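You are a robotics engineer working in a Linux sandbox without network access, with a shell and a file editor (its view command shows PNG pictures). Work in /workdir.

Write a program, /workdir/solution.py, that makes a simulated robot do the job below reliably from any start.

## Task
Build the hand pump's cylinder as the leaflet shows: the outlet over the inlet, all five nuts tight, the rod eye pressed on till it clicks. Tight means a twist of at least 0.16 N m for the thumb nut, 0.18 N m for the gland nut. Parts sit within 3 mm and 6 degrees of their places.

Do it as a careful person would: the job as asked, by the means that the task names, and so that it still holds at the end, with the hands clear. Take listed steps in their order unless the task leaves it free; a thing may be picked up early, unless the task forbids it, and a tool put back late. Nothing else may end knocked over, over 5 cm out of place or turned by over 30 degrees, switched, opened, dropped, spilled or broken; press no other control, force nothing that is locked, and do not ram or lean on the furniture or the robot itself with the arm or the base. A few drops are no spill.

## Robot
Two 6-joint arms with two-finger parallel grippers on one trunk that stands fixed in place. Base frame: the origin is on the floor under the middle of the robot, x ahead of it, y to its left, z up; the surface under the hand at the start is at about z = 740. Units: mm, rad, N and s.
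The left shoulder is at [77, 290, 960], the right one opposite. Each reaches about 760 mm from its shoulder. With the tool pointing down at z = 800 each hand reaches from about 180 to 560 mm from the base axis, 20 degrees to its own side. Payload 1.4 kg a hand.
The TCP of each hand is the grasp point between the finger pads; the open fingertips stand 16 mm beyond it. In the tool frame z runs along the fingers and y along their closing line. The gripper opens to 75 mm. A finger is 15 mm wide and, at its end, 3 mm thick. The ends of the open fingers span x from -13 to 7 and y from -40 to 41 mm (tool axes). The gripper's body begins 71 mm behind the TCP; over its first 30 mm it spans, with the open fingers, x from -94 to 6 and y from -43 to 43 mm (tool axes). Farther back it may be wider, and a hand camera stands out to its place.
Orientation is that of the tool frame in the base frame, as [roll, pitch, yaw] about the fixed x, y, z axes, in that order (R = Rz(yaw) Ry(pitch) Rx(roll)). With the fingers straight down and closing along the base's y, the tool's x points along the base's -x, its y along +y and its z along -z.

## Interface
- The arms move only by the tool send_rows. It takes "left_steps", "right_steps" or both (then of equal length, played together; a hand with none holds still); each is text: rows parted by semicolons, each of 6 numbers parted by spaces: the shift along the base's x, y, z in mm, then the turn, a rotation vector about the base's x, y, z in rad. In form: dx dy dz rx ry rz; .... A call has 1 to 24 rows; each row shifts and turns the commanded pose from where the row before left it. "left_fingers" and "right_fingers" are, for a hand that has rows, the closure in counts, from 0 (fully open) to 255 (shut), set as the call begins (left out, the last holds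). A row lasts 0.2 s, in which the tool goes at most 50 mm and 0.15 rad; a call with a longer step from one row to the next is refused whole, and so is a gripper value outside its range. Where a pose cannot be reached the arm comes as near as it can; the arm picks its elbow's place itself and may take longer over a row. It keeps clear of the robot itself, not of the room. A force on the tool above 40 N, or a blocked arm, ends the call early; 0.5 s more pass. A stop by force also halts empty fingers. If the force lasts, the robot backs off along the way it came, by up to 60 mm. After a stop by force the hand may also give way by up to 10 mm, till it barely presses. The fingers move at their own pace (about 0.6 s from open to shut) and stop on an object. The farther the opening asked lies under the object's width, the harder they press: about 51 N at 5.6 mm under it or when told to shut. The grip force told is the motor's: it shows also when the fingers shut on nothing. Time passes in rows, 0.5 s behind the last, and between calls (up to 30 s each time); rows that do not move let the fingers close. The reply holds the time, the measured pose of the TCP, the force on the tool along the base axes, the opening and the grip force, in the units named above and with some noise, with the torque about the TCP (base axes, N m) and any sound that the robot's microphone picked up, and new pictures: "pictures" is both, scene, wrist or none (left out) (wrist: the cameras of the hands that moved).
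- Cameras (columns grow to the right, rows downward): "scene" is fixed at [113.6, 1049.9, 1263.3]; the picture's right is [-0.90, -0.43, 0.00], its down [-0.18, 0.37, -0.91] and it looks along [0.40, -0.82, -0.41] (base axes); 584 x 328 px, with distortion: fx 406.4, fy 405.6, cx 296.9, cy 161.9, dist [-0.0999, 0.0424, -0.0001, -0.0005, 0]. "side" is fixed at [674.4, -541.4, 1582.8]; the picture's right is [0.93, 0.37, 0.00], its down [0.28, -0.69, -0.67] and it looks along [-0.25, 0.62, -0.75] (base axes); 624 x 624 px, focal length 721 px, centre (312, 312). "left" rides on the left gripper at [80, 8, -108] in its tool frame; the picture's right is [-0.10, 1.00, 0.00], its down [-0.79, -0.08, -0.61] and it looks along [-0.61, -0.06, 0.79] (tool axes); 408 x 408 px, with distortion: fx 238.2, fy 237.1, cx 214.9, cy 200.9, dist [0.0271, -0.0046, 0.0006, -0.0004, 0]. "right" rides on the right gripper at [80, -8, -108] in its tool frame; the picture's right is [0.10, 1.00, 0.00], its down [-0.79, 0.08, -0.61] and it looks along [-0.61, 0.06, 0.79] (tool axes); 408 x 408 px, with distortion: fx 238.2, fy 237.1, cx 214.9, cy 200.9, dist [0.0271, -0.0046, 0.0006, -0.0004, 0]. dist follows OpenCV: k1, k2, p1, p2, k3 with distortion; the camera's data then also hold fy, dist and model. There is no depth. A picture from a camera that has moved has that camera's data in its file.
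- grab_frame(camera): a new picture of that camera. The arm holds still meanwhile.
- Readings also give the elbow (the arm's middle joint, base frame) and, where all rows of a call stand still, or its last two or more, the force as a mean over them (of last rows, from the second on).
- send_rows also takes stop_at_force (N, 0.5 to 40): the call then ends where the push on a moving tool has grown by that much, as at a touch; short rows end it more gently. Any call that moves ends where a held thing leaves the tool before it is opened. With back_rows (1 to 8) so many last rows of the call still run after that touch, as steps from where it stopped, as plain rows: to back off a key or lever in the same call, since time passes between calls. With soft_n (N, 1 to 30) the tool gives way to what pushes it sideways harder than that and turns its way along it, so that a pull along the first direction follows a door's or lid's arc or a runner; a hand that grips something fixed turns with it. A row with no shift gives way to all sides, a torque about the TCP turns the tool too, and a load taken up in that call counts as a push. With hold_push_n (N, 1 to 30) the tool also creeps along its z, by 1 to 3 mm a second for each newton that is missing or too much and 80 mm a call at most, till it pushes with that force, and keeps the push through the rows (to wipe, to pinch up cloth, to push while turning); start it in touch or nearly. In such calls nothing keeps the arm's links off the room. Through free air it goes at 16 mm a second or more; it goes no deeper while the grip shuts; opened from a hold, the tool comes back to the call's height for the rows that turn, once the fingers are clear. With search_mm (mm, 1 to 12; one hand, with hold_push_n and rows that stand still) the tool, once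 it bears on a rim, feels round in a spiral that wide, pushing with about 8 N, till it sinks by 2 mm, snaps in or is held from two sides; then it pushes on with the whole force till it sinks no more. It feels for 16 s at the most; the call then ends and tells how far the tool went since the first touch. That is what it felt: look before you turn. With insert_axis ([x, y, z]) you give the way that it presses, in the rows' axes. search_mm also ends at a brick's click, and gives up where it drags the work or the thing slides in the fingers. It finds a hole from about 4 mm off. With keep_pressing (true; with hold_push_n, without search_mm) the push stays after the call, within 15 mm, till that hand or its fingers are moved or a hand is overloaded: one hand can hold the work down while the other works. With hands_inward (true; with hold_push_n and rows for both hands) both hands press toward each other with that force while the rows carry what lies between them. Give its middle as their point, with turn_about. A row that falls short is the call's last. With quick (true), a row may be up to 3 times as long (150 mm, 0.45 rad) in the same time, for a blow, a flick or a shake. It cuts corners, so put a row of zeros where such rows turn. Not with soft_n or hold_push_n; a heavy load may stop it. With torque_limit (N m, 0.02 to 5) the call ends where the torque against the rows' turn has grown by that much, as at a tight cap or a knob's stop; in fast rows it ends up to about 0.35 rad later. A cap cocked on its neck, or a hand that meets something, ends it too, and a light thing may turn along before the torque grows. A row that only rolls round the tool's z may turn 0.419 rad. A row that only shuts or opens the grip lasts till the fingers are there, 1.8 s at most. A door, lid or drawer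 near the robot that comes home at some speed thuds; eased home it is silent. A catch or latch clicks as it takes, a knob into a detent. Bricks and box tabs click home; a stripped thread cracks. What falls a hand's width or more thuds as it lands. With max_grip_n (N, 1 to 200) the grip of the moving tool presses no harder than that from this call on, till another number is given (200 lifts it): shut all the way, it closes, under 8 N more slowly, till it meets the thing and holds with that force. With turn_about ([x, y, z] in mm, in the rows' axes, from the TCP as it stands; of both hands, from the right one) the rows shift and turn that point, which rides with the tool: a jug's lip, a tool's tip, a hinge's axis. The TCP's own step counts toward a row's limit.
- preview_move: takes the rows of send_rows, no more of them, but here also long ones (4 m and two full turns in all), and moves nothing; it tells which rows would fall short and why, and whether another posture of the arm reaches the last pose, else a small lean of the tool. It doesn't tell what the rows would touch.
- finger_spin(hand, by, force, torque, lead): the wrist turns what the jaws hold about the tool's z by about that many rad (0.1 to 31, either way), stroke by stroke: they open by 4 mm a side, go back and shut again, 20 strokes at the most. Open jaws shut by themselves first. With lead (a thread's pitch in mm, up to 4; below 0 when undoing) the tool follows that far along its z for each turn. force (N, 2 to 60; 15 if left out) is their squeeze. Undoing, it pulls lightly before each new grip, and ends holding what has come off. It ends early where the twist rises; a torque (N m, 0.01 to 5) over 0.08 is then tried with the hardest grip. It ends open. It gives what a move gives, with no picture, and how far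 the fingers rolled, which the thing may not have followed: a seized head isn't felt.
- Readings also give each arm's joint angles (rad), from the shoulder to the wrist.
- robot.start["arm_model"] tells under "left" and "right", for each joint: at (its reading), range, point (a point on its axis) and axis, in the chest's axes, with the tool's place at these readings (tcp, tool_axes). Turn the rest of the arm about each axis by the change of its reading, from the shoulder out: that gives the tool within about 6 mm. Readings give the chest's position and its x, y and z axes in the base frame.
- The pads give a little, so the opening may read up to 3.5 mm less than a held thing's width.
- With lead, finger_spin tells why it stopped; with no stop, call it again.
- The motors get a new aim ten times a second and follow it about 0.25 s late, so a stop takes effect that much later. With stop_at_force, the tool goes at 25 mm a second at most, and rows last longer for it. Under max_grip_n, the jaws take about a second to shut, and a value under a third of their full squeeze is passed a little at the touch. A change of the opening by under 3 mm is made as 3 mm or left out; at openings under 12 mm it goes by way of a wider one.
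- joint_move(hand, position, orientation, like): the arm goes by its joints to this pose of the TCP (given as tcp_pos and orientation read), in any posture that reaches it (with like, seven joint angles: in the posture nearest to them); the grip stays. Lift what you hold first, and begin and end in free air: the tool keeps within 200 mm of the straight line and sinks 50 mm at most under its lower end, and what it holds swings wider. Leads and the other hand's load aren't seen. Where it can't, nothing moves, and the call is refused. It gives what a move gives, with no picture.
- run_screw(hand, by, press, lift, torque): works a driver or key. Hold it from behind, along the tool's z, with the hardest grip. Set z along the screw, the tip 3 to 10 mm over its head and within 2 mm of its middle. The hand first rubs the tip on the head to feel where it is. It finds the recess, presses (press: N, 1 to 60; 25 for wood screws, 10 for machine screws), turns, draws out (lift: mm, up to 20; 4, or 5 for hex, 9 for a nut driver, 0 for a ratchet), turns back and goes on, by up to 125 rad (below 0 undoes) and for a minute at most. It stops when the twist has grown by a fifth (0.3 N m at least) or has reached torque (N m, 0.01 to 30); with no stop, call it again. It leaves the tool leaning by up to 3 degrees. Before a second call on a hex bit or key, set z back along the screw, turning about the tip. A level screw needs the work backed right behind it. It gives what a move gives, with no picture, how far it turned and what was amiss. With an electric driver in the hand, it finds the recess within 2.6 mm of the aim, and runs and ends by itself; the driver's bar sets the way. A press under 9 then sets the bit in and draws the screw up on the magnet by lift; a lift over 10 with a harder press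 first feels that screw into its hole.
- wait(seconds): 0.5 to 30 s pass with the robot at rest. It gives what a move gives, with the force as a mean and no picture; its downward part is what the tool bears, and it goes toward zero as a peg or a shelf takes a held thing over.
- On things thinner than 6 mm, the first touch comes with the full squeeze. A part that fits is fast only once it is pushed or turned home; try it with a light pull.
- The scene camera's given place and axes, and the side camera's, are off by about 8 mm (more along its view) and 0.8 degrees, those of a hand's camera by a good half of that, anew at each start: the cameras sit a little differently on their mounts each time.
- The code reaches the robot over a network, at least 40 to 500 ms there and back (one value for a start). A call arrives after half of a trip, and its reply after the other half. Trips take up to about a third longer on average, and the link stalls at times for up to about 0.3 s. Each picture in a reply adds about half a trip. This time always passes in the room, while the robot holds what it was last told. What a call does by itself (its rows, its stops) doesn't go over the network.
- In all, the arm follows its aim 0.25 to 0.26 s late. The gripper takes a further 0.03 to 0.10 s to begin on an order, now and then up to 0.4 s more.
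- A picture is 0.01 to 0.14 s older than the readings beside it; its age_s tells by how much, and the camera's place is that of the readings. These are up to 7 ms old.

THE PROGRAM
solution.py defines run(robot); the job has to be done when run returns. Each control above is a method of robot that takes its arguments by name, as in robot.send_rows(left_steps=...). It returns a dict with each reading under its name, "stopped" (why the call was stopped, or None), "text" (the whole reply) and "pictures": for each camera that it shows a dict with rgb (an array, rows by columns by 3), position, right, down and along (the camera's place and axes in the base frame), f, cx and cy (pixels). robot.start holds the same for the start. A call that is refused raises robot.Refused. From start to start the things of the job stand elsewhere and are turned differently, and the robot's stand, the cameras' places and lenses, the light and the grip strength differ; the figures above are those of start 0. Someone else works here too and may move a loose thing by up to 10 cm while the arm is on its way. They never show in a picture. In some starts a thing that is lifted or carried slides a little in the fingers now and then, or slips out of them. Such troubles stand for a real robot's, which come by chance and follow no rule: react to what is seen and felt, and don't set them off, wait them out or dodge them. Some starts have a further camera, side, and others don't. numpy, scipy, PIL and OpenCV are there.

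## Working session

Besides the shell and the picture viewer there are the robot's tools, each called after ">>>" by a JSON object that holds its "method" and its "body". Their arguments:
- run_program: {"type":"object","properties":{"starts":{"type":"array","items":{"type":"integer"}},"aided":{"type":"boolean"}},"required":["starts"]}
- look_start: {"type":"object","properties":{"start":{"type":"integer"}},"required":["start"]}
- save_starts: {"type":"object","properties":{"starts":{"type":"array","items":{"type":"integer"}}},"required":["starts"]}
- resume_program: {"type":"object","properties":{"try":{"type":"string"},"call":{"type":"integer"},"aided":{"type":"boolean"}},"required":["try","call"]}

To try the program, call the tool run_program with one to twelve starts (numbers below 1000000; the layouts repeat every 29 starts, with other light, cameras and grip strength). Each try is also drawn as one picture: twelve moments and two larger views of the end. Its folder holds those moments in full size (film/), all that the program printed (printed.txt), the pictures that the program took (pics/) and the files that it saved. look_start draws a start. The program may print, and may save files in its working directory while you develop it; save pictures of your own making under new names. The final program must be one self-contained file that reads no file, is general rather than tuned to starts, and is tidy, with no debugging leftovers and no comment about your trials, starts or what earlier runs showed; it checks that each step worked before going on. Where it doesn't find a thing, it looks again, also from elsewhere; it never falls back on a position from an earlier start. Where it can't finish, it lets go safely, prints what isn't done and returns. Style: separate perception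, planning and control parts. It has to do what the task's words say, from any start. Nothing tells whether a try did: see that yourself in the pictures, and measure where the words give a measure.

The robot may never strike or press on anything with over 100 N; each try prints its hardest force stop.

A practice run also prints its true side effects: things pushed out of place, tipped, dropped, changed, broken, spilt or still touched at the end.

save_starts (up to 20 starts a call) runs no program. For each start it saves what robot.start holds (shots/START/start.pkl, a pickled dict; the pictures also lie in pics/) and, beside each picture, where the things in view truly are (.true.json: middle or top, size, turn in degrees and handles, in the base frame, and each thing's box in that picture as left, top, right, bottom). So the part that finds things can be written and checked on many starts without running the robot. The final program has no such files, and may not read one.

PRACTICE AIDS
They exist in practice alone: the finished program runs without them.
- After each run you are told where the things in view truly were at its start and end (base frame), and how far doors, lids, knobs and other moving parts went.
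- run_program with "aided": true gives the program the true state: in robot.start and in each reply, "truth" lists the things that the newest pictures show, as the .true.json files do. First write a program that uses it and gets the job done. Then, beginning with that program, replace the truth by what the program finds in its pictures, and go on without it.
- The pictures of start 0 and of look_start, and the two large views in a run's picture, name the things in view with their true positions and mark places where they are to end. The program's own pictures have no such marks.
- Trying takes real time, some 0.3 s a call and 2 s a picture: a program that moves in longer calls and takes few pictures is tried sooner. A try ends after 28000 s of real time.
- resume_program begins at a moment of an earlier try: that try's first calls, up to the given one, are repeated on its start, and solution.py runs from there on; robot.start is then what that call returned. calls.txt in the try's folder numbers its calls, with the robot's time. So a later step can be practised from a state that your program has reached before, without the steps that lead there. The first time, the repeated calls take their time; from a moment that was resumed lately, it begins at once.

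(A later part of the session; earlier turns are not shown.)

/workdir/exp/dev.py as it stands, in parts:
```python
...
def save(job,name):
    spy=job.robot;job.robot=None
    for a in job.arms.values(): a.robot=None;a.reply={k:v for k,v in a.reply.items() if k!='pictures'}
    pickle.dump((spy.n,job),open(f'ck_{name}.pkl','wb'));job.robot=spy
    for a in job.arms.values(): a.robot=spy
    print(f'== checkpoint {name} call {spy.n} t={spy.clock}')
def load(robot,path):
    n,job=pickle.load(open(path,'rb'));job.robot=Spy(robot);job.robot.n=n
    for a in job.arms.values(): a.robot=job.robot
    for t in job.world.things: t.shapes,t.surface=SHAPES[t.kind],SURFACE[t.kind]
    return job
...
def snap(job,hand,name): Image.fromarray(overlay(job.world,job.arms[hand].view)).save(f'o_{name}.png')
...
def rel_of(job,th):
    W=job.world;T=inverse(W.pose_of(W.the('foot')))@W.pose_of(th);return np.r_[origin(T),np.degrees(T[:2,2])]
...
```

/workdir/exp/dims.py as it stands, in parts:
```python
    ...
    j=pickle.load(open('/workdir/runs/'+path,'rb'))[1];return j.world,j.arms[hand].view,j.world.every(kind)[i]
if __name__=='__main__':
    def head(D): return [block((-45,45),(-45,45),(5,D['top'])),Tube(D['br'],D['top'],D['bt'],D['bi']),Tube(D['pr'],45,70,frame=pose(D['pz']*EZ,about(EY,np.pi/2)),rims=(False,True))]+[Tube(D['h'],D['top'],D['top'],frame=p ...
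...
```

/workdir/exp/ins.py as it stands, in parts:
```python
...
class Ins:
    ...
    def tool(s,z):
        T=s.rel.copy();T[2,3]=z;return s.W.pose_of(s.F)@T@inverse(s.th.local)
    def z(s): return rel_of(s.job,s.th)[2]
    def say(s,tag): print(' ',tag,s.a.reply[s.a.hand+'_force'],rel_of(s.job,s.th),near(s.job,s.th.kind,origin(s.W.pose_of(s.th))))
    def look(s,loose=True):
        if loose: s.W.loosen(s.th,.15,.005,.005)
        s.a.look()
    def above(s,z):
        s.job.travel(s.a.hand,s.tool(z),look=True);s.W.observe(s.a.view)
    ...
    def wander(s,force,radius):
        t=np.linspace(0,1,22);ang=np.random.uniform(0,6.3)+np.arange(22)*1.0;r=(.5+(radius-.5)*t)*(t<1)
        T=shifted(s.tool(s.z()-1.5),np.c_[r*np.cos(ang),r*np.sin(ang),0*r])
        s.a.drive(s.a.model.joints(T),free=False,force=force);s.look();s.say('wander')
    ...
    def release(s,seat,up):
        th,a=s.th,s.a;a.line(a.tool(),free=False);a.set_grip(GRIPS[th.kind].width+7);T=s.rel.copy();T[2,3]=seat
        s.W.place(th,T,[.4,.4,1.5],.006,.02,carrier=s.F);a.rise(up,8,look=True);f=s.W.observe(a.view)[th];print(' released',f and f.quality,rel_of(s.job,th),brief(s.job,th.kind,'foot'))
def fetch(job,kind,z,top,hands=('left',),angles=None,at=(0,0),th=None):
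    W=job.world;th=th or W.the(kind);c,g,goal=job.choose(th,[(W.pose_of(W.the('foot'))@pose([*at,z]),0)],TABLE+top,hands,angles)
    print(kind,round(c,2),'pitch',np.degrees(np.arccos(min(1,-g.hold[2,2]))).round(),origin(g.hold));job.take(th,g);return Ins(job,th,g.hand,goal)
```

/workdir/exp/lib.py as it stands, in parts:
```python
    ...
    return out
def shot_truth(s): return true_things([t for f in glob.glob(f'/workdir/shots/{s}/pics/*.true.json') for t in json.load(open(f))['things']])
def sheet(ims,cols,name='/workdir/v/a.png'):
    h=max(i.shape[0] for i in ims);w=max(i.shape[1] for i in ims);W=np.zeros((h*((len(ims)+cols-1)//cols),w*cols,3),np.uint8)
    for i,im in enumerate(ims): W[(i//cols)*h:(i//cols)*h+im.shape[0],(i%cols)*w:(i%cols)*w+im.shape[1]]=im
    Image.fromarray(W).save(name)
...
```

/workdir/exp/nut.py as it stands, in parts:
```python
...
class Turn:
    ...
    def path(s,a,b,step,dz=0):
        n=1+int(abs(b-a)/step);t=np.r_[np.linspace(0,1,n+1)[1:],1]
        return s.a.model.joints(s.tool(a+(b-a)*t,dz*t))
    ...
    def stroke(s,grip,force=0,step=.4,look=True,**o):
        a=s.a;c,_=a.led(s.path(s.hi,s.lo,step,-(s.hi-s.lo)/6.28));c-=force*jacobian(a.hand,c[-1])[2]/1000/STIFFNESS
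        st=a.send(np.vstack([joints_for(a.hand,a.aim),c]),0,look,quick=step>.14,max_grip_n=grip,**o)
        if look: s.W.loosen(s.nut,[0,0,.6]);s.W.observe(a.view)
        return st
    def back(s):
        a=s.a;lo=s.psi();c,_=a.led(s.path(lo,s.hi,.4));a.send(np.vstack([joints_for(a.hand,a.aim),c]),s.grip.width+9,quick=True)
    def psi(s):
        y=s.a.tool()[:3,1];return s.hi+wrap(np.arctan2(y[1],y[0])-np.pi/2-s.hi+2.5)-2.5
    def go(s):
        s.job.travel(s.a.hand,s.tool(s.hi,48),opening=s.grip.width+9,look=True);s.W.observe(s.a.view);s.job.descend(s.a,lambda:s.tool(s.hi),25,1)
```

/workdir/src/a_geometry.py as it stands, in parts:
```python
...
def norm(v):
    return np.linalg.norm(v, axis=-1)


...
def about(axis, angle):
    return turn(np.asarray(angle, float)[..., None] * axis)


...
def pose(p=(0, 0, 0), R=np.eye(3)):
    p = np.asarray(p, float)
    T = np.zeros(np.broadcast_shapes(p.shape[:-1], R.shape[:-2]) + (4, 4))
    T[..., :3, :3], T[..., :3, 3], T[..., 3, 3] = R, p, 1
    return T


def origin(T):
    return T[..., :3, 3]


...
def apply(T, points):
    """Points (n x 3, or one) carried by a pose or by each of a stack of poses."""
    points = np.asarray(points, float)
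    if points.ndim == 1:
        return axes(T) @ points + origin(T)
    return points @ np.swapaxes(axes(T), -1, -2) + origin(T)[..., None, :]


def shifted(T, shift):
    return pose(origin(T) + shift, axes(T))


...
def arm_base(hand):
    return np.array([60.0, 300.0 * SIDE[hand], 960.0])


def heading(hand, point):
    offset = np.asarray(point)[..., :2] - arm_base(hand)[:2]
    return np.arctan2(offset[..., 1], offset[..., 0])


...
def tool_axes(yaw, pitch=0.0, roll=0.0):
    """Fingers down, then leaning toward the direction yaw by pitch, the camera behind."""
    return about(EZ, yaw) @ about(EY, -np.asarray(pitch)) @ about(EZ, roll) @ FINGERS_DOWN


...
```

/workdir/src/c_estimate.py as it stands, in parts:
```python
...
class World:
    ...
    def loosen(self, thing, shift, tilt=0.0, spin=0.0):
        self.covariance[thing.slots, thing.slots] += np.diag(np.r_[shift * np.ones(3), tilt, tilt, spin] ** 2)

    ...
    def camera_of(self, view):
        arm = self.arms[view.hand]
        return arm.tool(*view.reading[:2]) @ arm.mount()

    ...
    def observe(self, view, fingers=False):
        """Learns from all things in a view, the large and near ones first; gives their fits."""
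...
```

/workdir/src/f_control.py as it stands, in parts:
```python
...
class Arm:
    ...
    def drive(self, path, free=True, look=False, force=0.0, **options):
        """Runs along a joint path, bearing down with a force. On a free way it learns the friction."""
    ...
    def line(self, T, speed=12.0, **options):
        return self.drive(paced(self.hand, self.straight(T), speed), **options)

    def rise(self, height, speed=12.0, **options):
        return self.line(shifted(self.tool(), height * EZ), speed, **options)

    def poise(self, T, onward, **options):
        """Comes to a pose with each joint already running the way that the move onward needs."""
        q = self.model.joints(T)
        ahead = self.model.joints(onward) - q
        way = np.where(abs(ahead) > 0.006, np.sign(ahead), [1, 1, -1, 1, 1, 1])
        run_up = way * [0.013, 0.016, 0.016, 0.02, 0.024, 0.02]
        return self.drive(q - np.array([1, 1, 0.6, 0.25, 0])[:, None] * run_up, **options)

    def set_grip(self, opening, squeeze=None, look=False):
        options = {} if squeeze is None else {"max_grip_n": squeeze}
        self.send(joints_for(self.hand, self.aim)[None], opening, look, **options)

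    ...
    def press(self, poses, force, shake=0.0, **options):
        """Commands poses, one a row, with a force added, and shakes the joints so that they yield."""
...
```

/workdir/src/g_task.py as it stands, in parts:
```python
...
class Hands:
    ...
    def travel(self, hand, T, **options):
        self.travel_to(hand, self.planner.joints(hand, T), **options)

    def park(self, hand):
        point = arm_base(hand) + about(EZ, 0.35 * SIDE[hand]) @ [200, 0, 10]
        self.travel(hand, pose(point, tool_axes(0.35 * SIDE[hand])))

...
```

View /workdir/v/a.png

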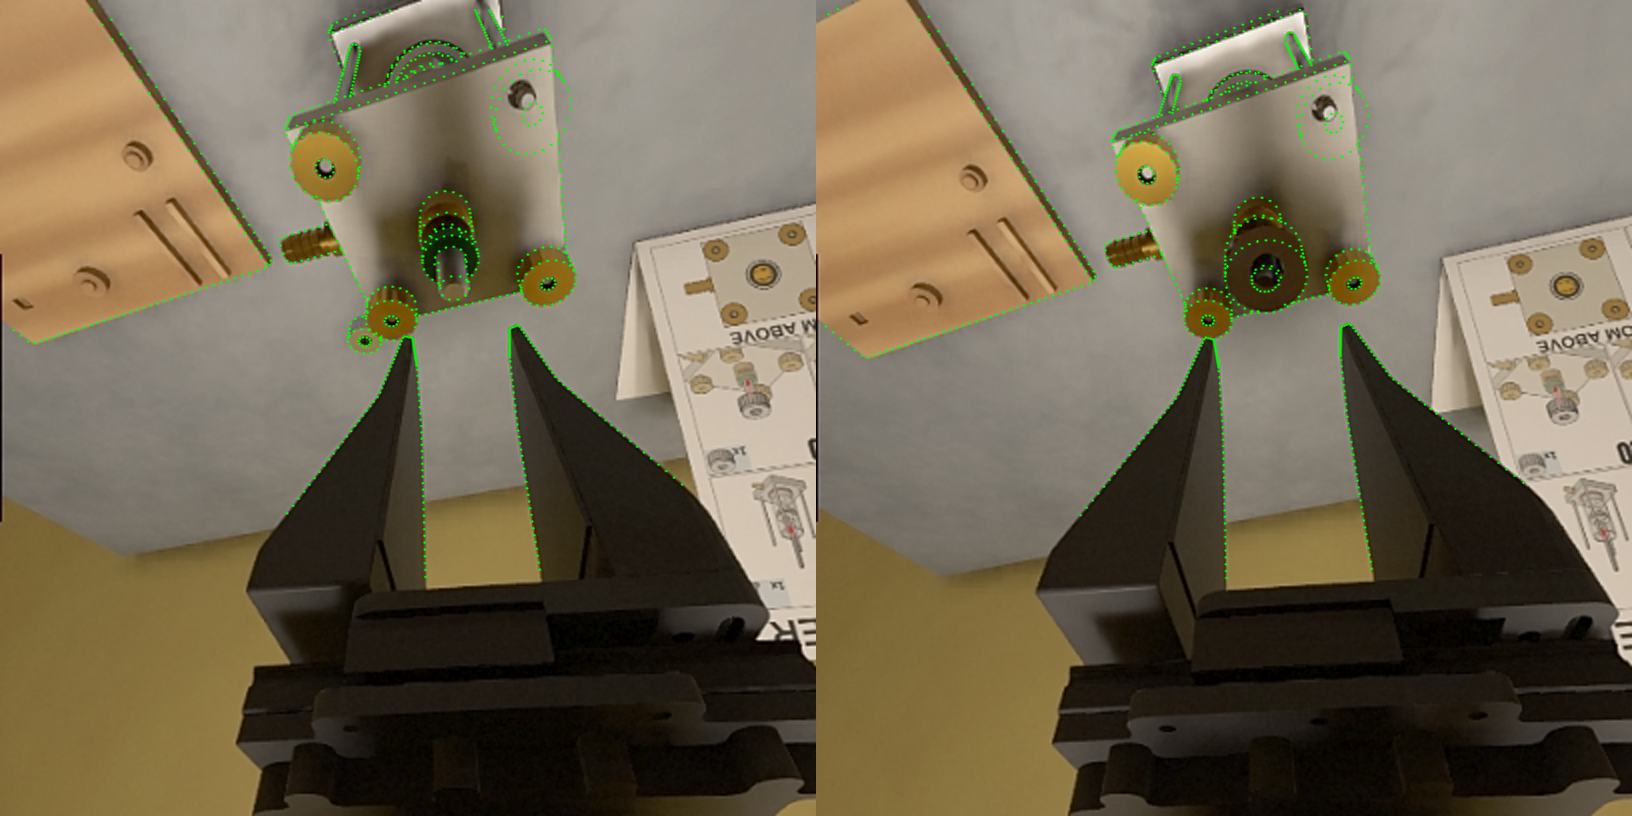

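```bash
cd /workdir; ls v; python3 -c "
import sys;sys.path.insert(0,'exp')
from lib import *
ims=[]
for n in ['659','663','665','667','670','671','692','695','696','699','701','705']:
    im=np.array(Image.open(f'runs/026_start26/pics/{n}_left.png').convert('RGB'))
    im=(255*(im/255.)**.55).astype(np.uint8)
    ims.append(cv2.resize(im[80:220,160:290],None,fx=3,fy=3,interpolation=cv2.INTER_CUBIC))
sheet(ims,4)"
```

```text
a.png
b.png
cams.pkl
cams2.pkl
cases.pkl
dims.pkl
err.pkl
side0.png
side1.png
side2.png
```

View /workdir/v/a.png

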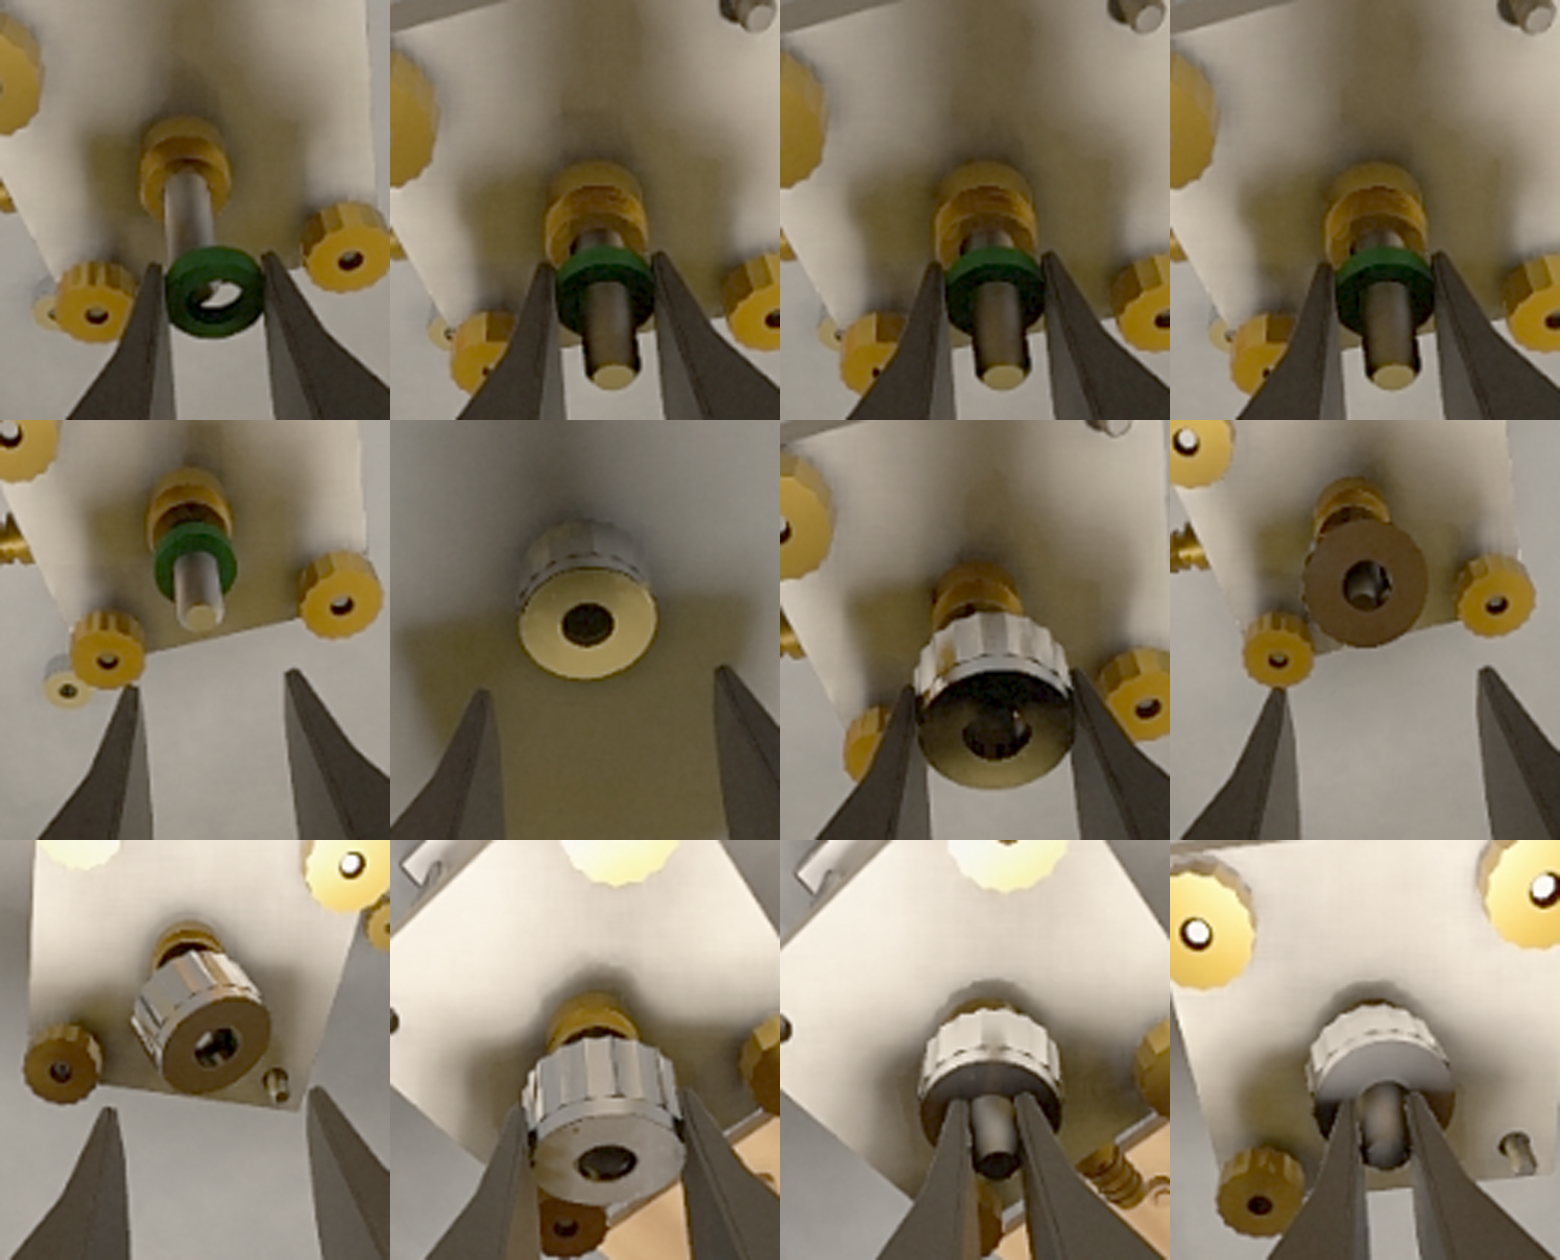

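```bash
cd /workdir; cat >> exp/ins.py <<'EOF'
def enter3(s,entry,deep=3.5):
    a=s.a;goal=lambda z:(lambda:s.tool(z));bias=np.zeros(3)
    for attempt in range(8):
        a.poise(shifted(s.tool(entry+12),bias),shifted(s.tool(entry),bias))
        a.line(shifted(s.tool(entry+1.5),bias),5,look=True);s.W.observe(a.view)
        miss=origin(a.tool())-origin(s.tool(entry+1.5));print('   miss',miss.round(1))
        if norm(miss[:2])<.7+.15*attempt:
            a.line(shifted(s.tool(entry-deep),bias),3,free=False);s.look();s.say('peck')
            for k in range(2):
                if s.z()<entry-deep/2: return True
                s.wander(1.5,1.6+.8*k)
            if s.z()<entry-deep/2: return True
        else: bias-=np.clip(miss,-2,2)/(attempt*.5+1.5)
        a.line(s.tool(entry+12),6,free=False)
EOF
cat > exp/x2.py <<'EOF'
from nut import *
def run(robot):
    job=load(robot,'/workdir/runs/024_start26/ck_pre_tight.pkl');W=job.world;F=W.the('foot');a=job.arms['left']
    a.rise(50)
    s=fetch(job,'gland seal',176,220);s.above(220);enter3(s,206.5,4);a.line(s.tool(183),5,free=False);s.look();s.say('low')
    a.set_grip(0,35);s.look();s.say('squeezed');print(a.width)
    save(job,'seal_low')
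    for f in (4,8,12,16,20,24,28):
        a.press([s.tool(s.z()-1)]*6,-f*EZ,1);s.look();s.say(f)
        if s.z()<173: break
    s.release(s.z(),50);snap(job,'left','a');save(job,'gland_seal')
    s=fetch(job,'gland nut',170,220);s.above(220);enter3(s,193,4);a.line(s.tool(172),5,free=False);s.look();s.say('low')
    for f in (0,2,4):
        a.press([s.tool(s.z()-3)]*5,-f*EZ,1);s.look();s.say(f)
    s.release(s.z(),50);snap(job,'left','b');save(job,'gland_on')
    nut=s.th;t=Turn(job,nut);t.go();print(np.degrees([t.pitch,t.hi-t.lo]))
    for k in range(16):
        st=t.stroke(25,3*(k<2),torque_limit=.12);t.say(f'{k} z={nut.local[2,3]:.1f}');t.back()
        if st: break
    save(job,'gland_down')
EOF
```

```text
(no output)
```

>>> {"method": "resume_program", "body": {"try": "024_start26", "call": 581, "aided": true}}

```text
start 26: the program ran to its end; ended at 1468 s after 102 calls; force stops 0; side effects: none; picture: runs/027_start26/film.png
truly, at the start (base frame, mm): valve ball middle [371.0, -73.0, 761.0], turned -136.0 degrees; barrel seal middle [415.0, 43.0, 762.0], turned 3.0 degrees; clear barrel middle [407.0, 551.0, 797.0], turned -161.0 degrees; pump piston middle [521.0, 286.0, 821.0], turned 180.0 degrees; valve disc middle [422.0, -41.0, 762.0], turned 3.0 degrees; cylinder head middle [351.0, 408.0, 757.0], turned -161.0 degrees; gland seal middle [354.0, 55.0, 762.0], turned 3.0 degrees; rubber buffer middle [199.0, 60.0, 745.0], turned 130.0 degrees; thumb nut middle [347.0, 126.0, 747.0], turned 96.0 degrees; thumb nut middle [506.0, -69.0, 747.0], turned 87.0 degrees; thumb nut middle [239.0, 246.0, 747.0], turned 70.0 degrees; thumb nut middle [222.0, -40.0, 747.0], turned -83.0 degrees; gland nut middle [539.0,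 133.0, 748.0], turned 156.0 degrees; rod eye middle [374.0, -151.0, 756.0], turned -85.0 degrees; parts board middle [361.0, -30.0, 752.0], turned -87.0 degrees; cylinder foot middle [375.0, 228.0, 824.0], turned -90.0 degrees
truly, at the end (base frame, mm): barrel seal middle [376.0, 240.0, 765.0], turned 25.0 degrees; clear barrel middle [375.0, 240.0, 825.0], turned 161.0 degrees; pump piston middle [375.0, 240.0, 865.0], turned 171.0 degrees; valve disc middle [375.0, 241.0, 802.0], turned 10.0 degrees; cylinder head middle [376.0, 227.0, 895.0], turned -90.0 degrees; gland seal middle [375.0, 240.0, 915.0], turned 21.0 degrees; rubber buffer middle [199.0, 60.0, 745.0], turned 130.0 degrees; thumb nut middle [409.0, 206.0, 903.0], turned -73.0 degrees; thumb nut middle [409.0, 274.0, 904.0], turned 29.0 degrees; thumb nut middle [270.0, 259.0, 747.0], turned 63.0 degrees; thumb nut middle [341.0, 207.0, 904.0], turned 118.0 degrees; gland nut middle [376.0, 239.0, 913.0], turned 171.0 degrees; rod eye middle [374.0, -151.0, 756.0], turned -83.0 degrees; cylinder foot middle [375.0, 228.0, 824.0], turned -90.0 degrees; parts board middle [363.0, -30.0, 752.0], turned -87.0 degrees; pump leaflet middle [625.0, 568.0, 873.0], turned -93.0 degrees
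07   0.53 181.05   0.39   0.76] [375, 240, 924] z922 tilt1 yaw32.0
  20 [0.9, -0.6, 13.5] [  0.43   0.5  174.52   0.46   0.61] [375, 240, 918] z915 tilt1 yaw32.0
  24 [-0.1, -0.1, 21.7] [  0.32   0.53 174.35   0.34   0.01] [375, 240, 918] z915 tilt1 yaw32.0
  28 [1.2, 0.4, 26.2] [ -0.68  -1.63 172.51   0.52   0.6 ] [375, 240, 918] z915 tilt1 yaw32.0
 released 0.718221853131947 [  0.23   0.32 174.97   0.25   0.16] gland seal [375, 240, 918] z915 tilt1 | foot [375, 228, 824] z740 tilt0
== checkpoint gland_seal call 637 t=1352.6
gland nut 1.42 pitch 10.0 [ 1.75  0.   19.35]
  hover gland nut (np.float64(0.75), np.float64(1.8))
  miss [-0.77 -0.36  1.62] width 28.6
  held (np.float64(0.81), np.float64(7.7)) [-1.39  0.04 -0.79  0.    0.01 -0.  ] 28.6
   miss [-2.4 -0.6  0.4]
   miss [1.1 1.2 0.2]
   miss [ 0.7  0.2 -1.6]
  peck [2.1, 0.6, 0.2] [  1.3    0.13 187.47   0.19   0.59] [375, 239, 936] z927 tilt1 yaw159.0
  low [2.1, -0.9, 0.8] [  0.63   0.65 172.23  -0.08   0.11] [376, 239, 921] z912 tilt2 yaw159.0
  0 [-1.5, 0.2, -0.3] [  0.72   0.04 171.28  -0.11   0.21] [375, 240, 920] z911 tilt1 yaw159.0
  2 [-0.1, -0.3, 2.4] [  0.69   0.56 168.83  -0.08   0.52] [376, 239, 917] z909 tilt1 yaw157.0
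  4 [1.9, -1.4, 5.6] [  0.6    0.43 169.01   0.     0.69] [376, 239, 917] z909 tilt1 yaw157.0
 released 0.8326158438596338 [  0.36   0.08 169.7    0.09   0.38] gland nut [376, 239, 917] z909 tilt1 | foot [375, 228, 824] z740 tilt0
== checkpoint gland_on call 664 t=1404.8
[  0. 230.]
  0 z=167.8 t=1423.2 off [-0.2 -0.4 -1.8] lag56 [-12. -37.] tau6 0.03 F [1.1, -0.3, 1.2] Tz 0.08 w 28.8 [376, 239, 917] z908 tilt1 yaw-73.0
  1 z=167.3 t=1432.0 off [ 1.5  1.9 -1.4] lag56 [-24. -41.] tau6 0.008 F [2.4, -0.2, 1.4] Tz 0.1 w 28.6 [376, 239, 916] z907 tilt1 yaw100.0
  2 z=166.7 t=1440.4 off [ 1.8  2.4 -2.2] lag56 [-14. -20.] tau6 0.035 F [1.5, 0.8, 0.3] Tz 0.07 w 28.4 [376, 239, 915] z906 tilt1 yaw-110.0
  3 z=165.8 t=1448.8 off [0.7 1.  0.8] lag56 [ -8. -40.] tau6 -0.014 F [1.2, -0.8, -0.7] Tz 0.05 w 28.6 [376, 239, 914] z905 tilt1 yaw42.0
  4 z=165.0 t=1457.5 off [-0.   0.1  0. ] lag56 [ -6. -36.] tau6 -0.012 F [1.6, -1.3, 0.3] Tz 0.08 w 28.4 [376, 239, 913] z904 tilt1 yaw-142.0
[681] stopped in row 8 (left hand): the torque grew by the amount asked; the commanded pose is now the measured one
  5 z=164.5 t=1465.4 off [ 1.3 -0.2 -0.4] lag56 [ -4. -71.] tau6 -0.087 F [-0.3, 0.7, -0.2] Tz -0.06 w 28.4 [376, 239, 913] z904 tilt1 yaw162.0
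== checkpoint gland_down call 683 t=1468.3
```

```bash
cd /workdir; head -24 runs/027_start26/printed.txt; python3 -c "
import sys;sys.path.insert(0,'exp')
from lib import *
fs=sorted(glob.glob('runs/027_start26/pics/*_left.png'));print(len(fs))
ims=[]
for f in [fs[i] for i in (9,13,15,17,-13,-9,-7,-1)]:
    im=np.array(Image.open(f).convert('RGB'))
    im=(255*(im/255.)**.55).astype(np.uint8)
    ims.append(cv2.resize(im[80:220,160:290],None,fx=2.5,fy=2.5,interpolation=cv2.INTER_CUBIC))
sheet(ims,4)"
```

```text
gland seal 0.91 pitch 10.0 [ 1.32  0.   15.96]
  hover gland seal (np.float64(0.92), np.float64(0.2))
  miss [-0.75  1.16  0.12] width 18.6
  held (np.float64(0.8), np.float64(9.2)) [-1.71  0.02 -0.87 -0.    0.    0.  ] 18.6
   miss [ 0.3 -1.4 -0.2]
   miss [-0.6  0.5  1. ]
  peck [-0.6, -0.2, 5.4] [  0.09  -0.66 205.77   0.21  -0.03] [373, 240, 949] z947 tilt1 yaw30.0
  wander [0.9, 2.5, 1.0] [  0.87  -0.13 206.15   0.14  -0.13] [374, 239, 949] z946 tilt2 yaw31.0
  wander [-4.4, -1.7, 2.7] [  1.16   0.63 205.89   0.32  -0.35] [375, 239, 949] z946 tilt2 yaw31.0
   miss [-1.3  1.8 -1.6]
   miss [-0.1 -0.5  0.4]
  peck [1.0, -1.3, 2.0] [  0.49  -0.76 205.94   0.34  -0.59] [373, 240, 949] z946 tilt2 yaw31.0
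  wander [-2.4, 0.1, 1.6] [  0.37  -2.04 205.24  -0.16  -0.05] [372, 240, 949] z946 tilt3 yaw32.0
  wander [2.0, 0.2, 3.0] [ -0.15  -1.85 205.7    0.53  -0.2 ] [372, 240, 949] z946 tilt3 yaw32.0
   miss [ 0.8 -0.4  0.3]
  peck [-0.8, -0.3, 3.1] [  0.86   0.68 204.19   0.13  -0.23] [375, 239, 948] z944 tilt2 yaw31.0
  low [-0.1, 0.3, 9.5] [  0.86   1.54 193.64  -0.05  -0.96] [376, 239, 937] z934 tilt3 yaw32.0
  squeezed [0.5, -0.2, 9.9] [  0.83   1.54 193.47  -0.09  -1.24] [376, 239, 937] z934 tilt3 yaw32.0
18.2
== checkpoint seal_low call 620 t=1324.1
  4 [-0.9, 0.0, 3.1] [  0.66   1.54 193.34  -0.08  -0.99] [376, 239, 937] z934 tilt3 yaw32.0
  8 [0.2, -1.2, 6.9] [  0.98   1.5  193.39   0.13  -0.58] [376, 239, 937] z934 tilt2 yaw32.0
  12 [1.4, 0.1, 8.7] [  0.85   1.2  189.84   0.28   0.  ] [375, 240, 933] z930 tilt2 yaw32.0
  16 [0.8, 0.1, 8.7] [  0.07   0.53 181.05   0.39   0.76] [375, 240, 924] z922 tilt1 yaw32.0
45
```

View /workdir/v/a.png

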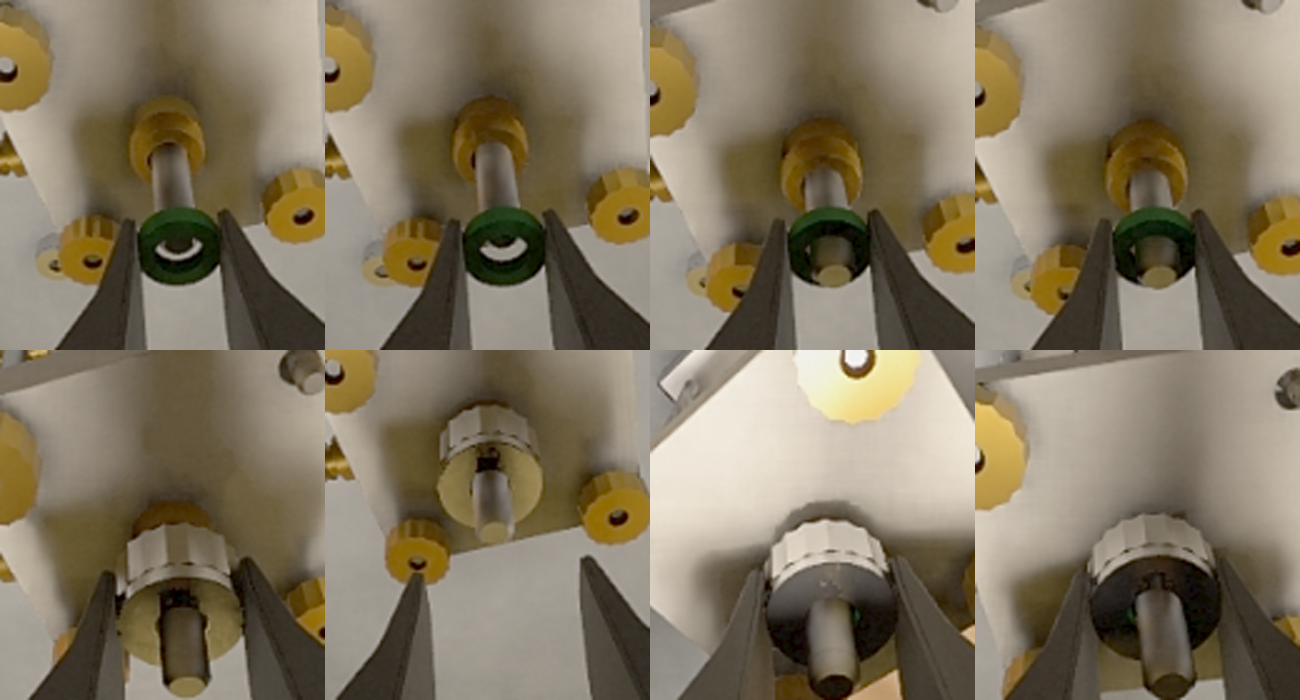

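```bash
cd /workdir; cat > exp/x2.py <<'EOF'
from nut import *
def run(robot):
    job=load(robot,'/workdir/runs/027_start26/ck_gland_down.pkl');W=job.world;F=W.the('foot');a=job.arms['left']
    nut=W.the('gland nut');t=Turn(job,nut)
    for k in range(2):
        a.set_grip(0,200);p0=t.psi()
        for j in range(2):
            q=t.path(t.psi(),t.psi()-1.7,.08);st=a.drive(q,free=False,torque_limit=.3);t.say(f'tight {k} turned {np.degrees(p0-t.psi()):.0f}')
            if st: break
        a.look();t.say('seen');t.back()
    a.rise(50);P=W.the('piston');W.loosen(P,[.3,.3,.5],.008);a.look();print('piston',rel_of(job,P))
    s=fetch(job,'buffer',185,220);s.above(220);print('piston',rel_of(job,P));enter3(s,206.5,4);a.line(s.tool(183),5,free=False);s.look();s.say('low')
    for f in (0,3,6,10,14,18):
        a.press([s.tool(s.z()-1)]*6,-f*EZ,1);s.look();s.say(f)
    s.release(s.z(),50);snap(job,'left','a');job.park('left');save(job,'buffer')
    r=job.arms['right'];views=[];c=np.array([374,-151,756.]);hd=heading('right',c)
    for yaw,pitch,h in [(0,0,45),(-1.2,0,45),(1.2,0,45),(0,.5,45),(-1.7,0,45),(1.7,0,45),(.6,-.2,45)]:
        job.travel('right',pose(c+h*EZ,tool_axes(hd+yaw,pitch)),opening=60,look=True);W.observe(r.view,True);views.append((r.view,W.camera_of(r.view)))
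    pickle.dump(views,open('eye.pkl','wb'));save(job,'eye_seen')
EOF
```

```text
(no output)
```

>>> {"method": "resume_program", "body": {"try": "027_start26", "call": 683, "aided": true}}

```text
start 26: the program crashed; ended at 1496 s after 11 calls; force stops 0; side effects: none; picture: runs/028_start26/film.png
truly, at the start (base frame, mm): valve ball middle [371.0, -73.0, 761.0], turned -136.0 degrees; barrel seal middle [415.0, 43.0, 762.0], turned 3.0 degrees; clear barrel middle [407.0, 551.0, 797.0], turned -161.0 degrees; pump piston middle [521.0, 286.0, 821.0], turned 180.0 degrees; valve disc middle [422.0, -41.0, 762.0], turned 3.0 degrees; cylinder head middle [351.0, 408.0, 757.0], turned -161.0 degrees; gland seal middle [354.0, 55.0, 762.0], turned 3.0 degrees; rubber buffer middle [199.0, 60.0, 745.0], turned 130.0 degrees; thumb nut middle [347.0, 126.0, 747.0], turned 96.0 degrees; thumb nut middle [506.0, -69.0, 747.0], turned 87.0 degrees; thumb nut middle [239.0, 246.0, 747.0], turned 70.0 degrees; thumb nut middle [222.0, -40.0, 747.0], turned -83.0 degrees; gland nut middle [539.0, 133.0, 748.0], turned 156.0 degrees; rod eye middle [374.0, -151.0, 756.0], turned -85.0 degrees; parts board middle [361.0, -30.0, 752.0], turned -87.0 degrees; cylinder foot middle [375.0, 228.0, 824.0], turned -90.0 degrees
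truly, at the end (base frame, mm): barrel seal middle [376.0, 234.0, 765.0], turned -2.0 degrees; clear barrel middle [375.0, 234.0, 825.0], turned 134.0 degrees; pump piston middle [375.0, 234.0, 865.0], turned 144.0 degrees; valve disc middle [375.0, 234.0, 802.0], turned -17.0 degrees; cylinder head middle [370.0, 222.0, 895.0], turned -117.0 degrees; gland seal middle [375.0, 234.0, 915.0], turned -7.0 degrees; rubber buffer middle [199.0, 60.0, 745.0], turned 130.0 degrees; thumb nut middle [389.0, 189.0, 903.0], turned -99.0 degrees; thumb nut middle [421.0, 249.0, 904.0], turned 2.0 degrees; thumb nut middle [270.0, 259.0, 747.0], turned 63.0 degrees; thumb nut middle [329.0, 220.0, 904.0], turned 92.0 degrees; gland nut middle [375.0, 233.0, 913.0], turned 113.0 degrees; rod eye middle [374.0, -151.0, 756.0], turned -83.0 degrees; cylinder foot middle [369.0, 224.0, 824.0], turned -117.0 degrees; parts board middle [363.0, -30.0, 752.0], turned -87.0 degrees; pump leaflet middle [625.0, 568.0, 873.0], turned -93.0 degrees
  tight 0 turned 88 t=1474.9 off [-1.9 -0.9  2.8] lag56 [   6. -157.] tau6 0.429 F [-2.2, -0.1, 0.8] Tz 0.46 w 28.8 
  tight 0 turned 177 t=1480.4 off [-0.1 -5.6  1.4] lag56 [  -9. -169.] tau6 0.307 F [2.1, -0.2, 1.4] Tz 0.39 w 28.8 
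  seen t=1481.3 off [-0.5 -4.6  0.3] lag56 [  -6. -154.] tau6 0.277 F [2.5, -1.9, 2.1] Tz 0.35 w 28.8 [375, 233, 913] z904 tilt1 yaw114.0
[690] stopped in row 13 (left hand): the held thing left the tool; the commanded pose is now the measured one
  tight 1 turned 46 t=1489.5 off [ 5.  14.6  0.6] lag56 [0. 0.] tau6 -0.01 F [0.6, -0.3, -0.2] Tz -0.04 w 0.0 
  seen t=1490.5 off [ 4.7 16.   0.7] lag56 [-0. -1.] tau6 -0.001 F [-0.1, 0.0, -0.1] Tz 0.0 w 0.0 [375, 233, 913] z904 tilt1 yaw113.0
piston [-0.46  0.3  43.08  1.15  0.06]
Traceback (most recent call last):
  File "/workdir/exp/x2.py", line 12, in run
    s=fetch(job,'buffer',185,220);s.above(220);print('piston',rel_of(job,P));enter3(s,206.5,4);a.line(s.tool(183),5,free=False);s.look();s.say('low')
  File "/workdir/exp/ins.py", line 49, in fetch
    print(kind,round(c,2),'pitch',np.degrees(np.arccos(min(1,-g.hold[2,2]))).round(),origin(g.hold));job.take(th,g);return Ins(job,th,g.hand,goal)
                                                              ^^^^^^
AttributeError: 'NoneType' object has no attribute 'hold'
```

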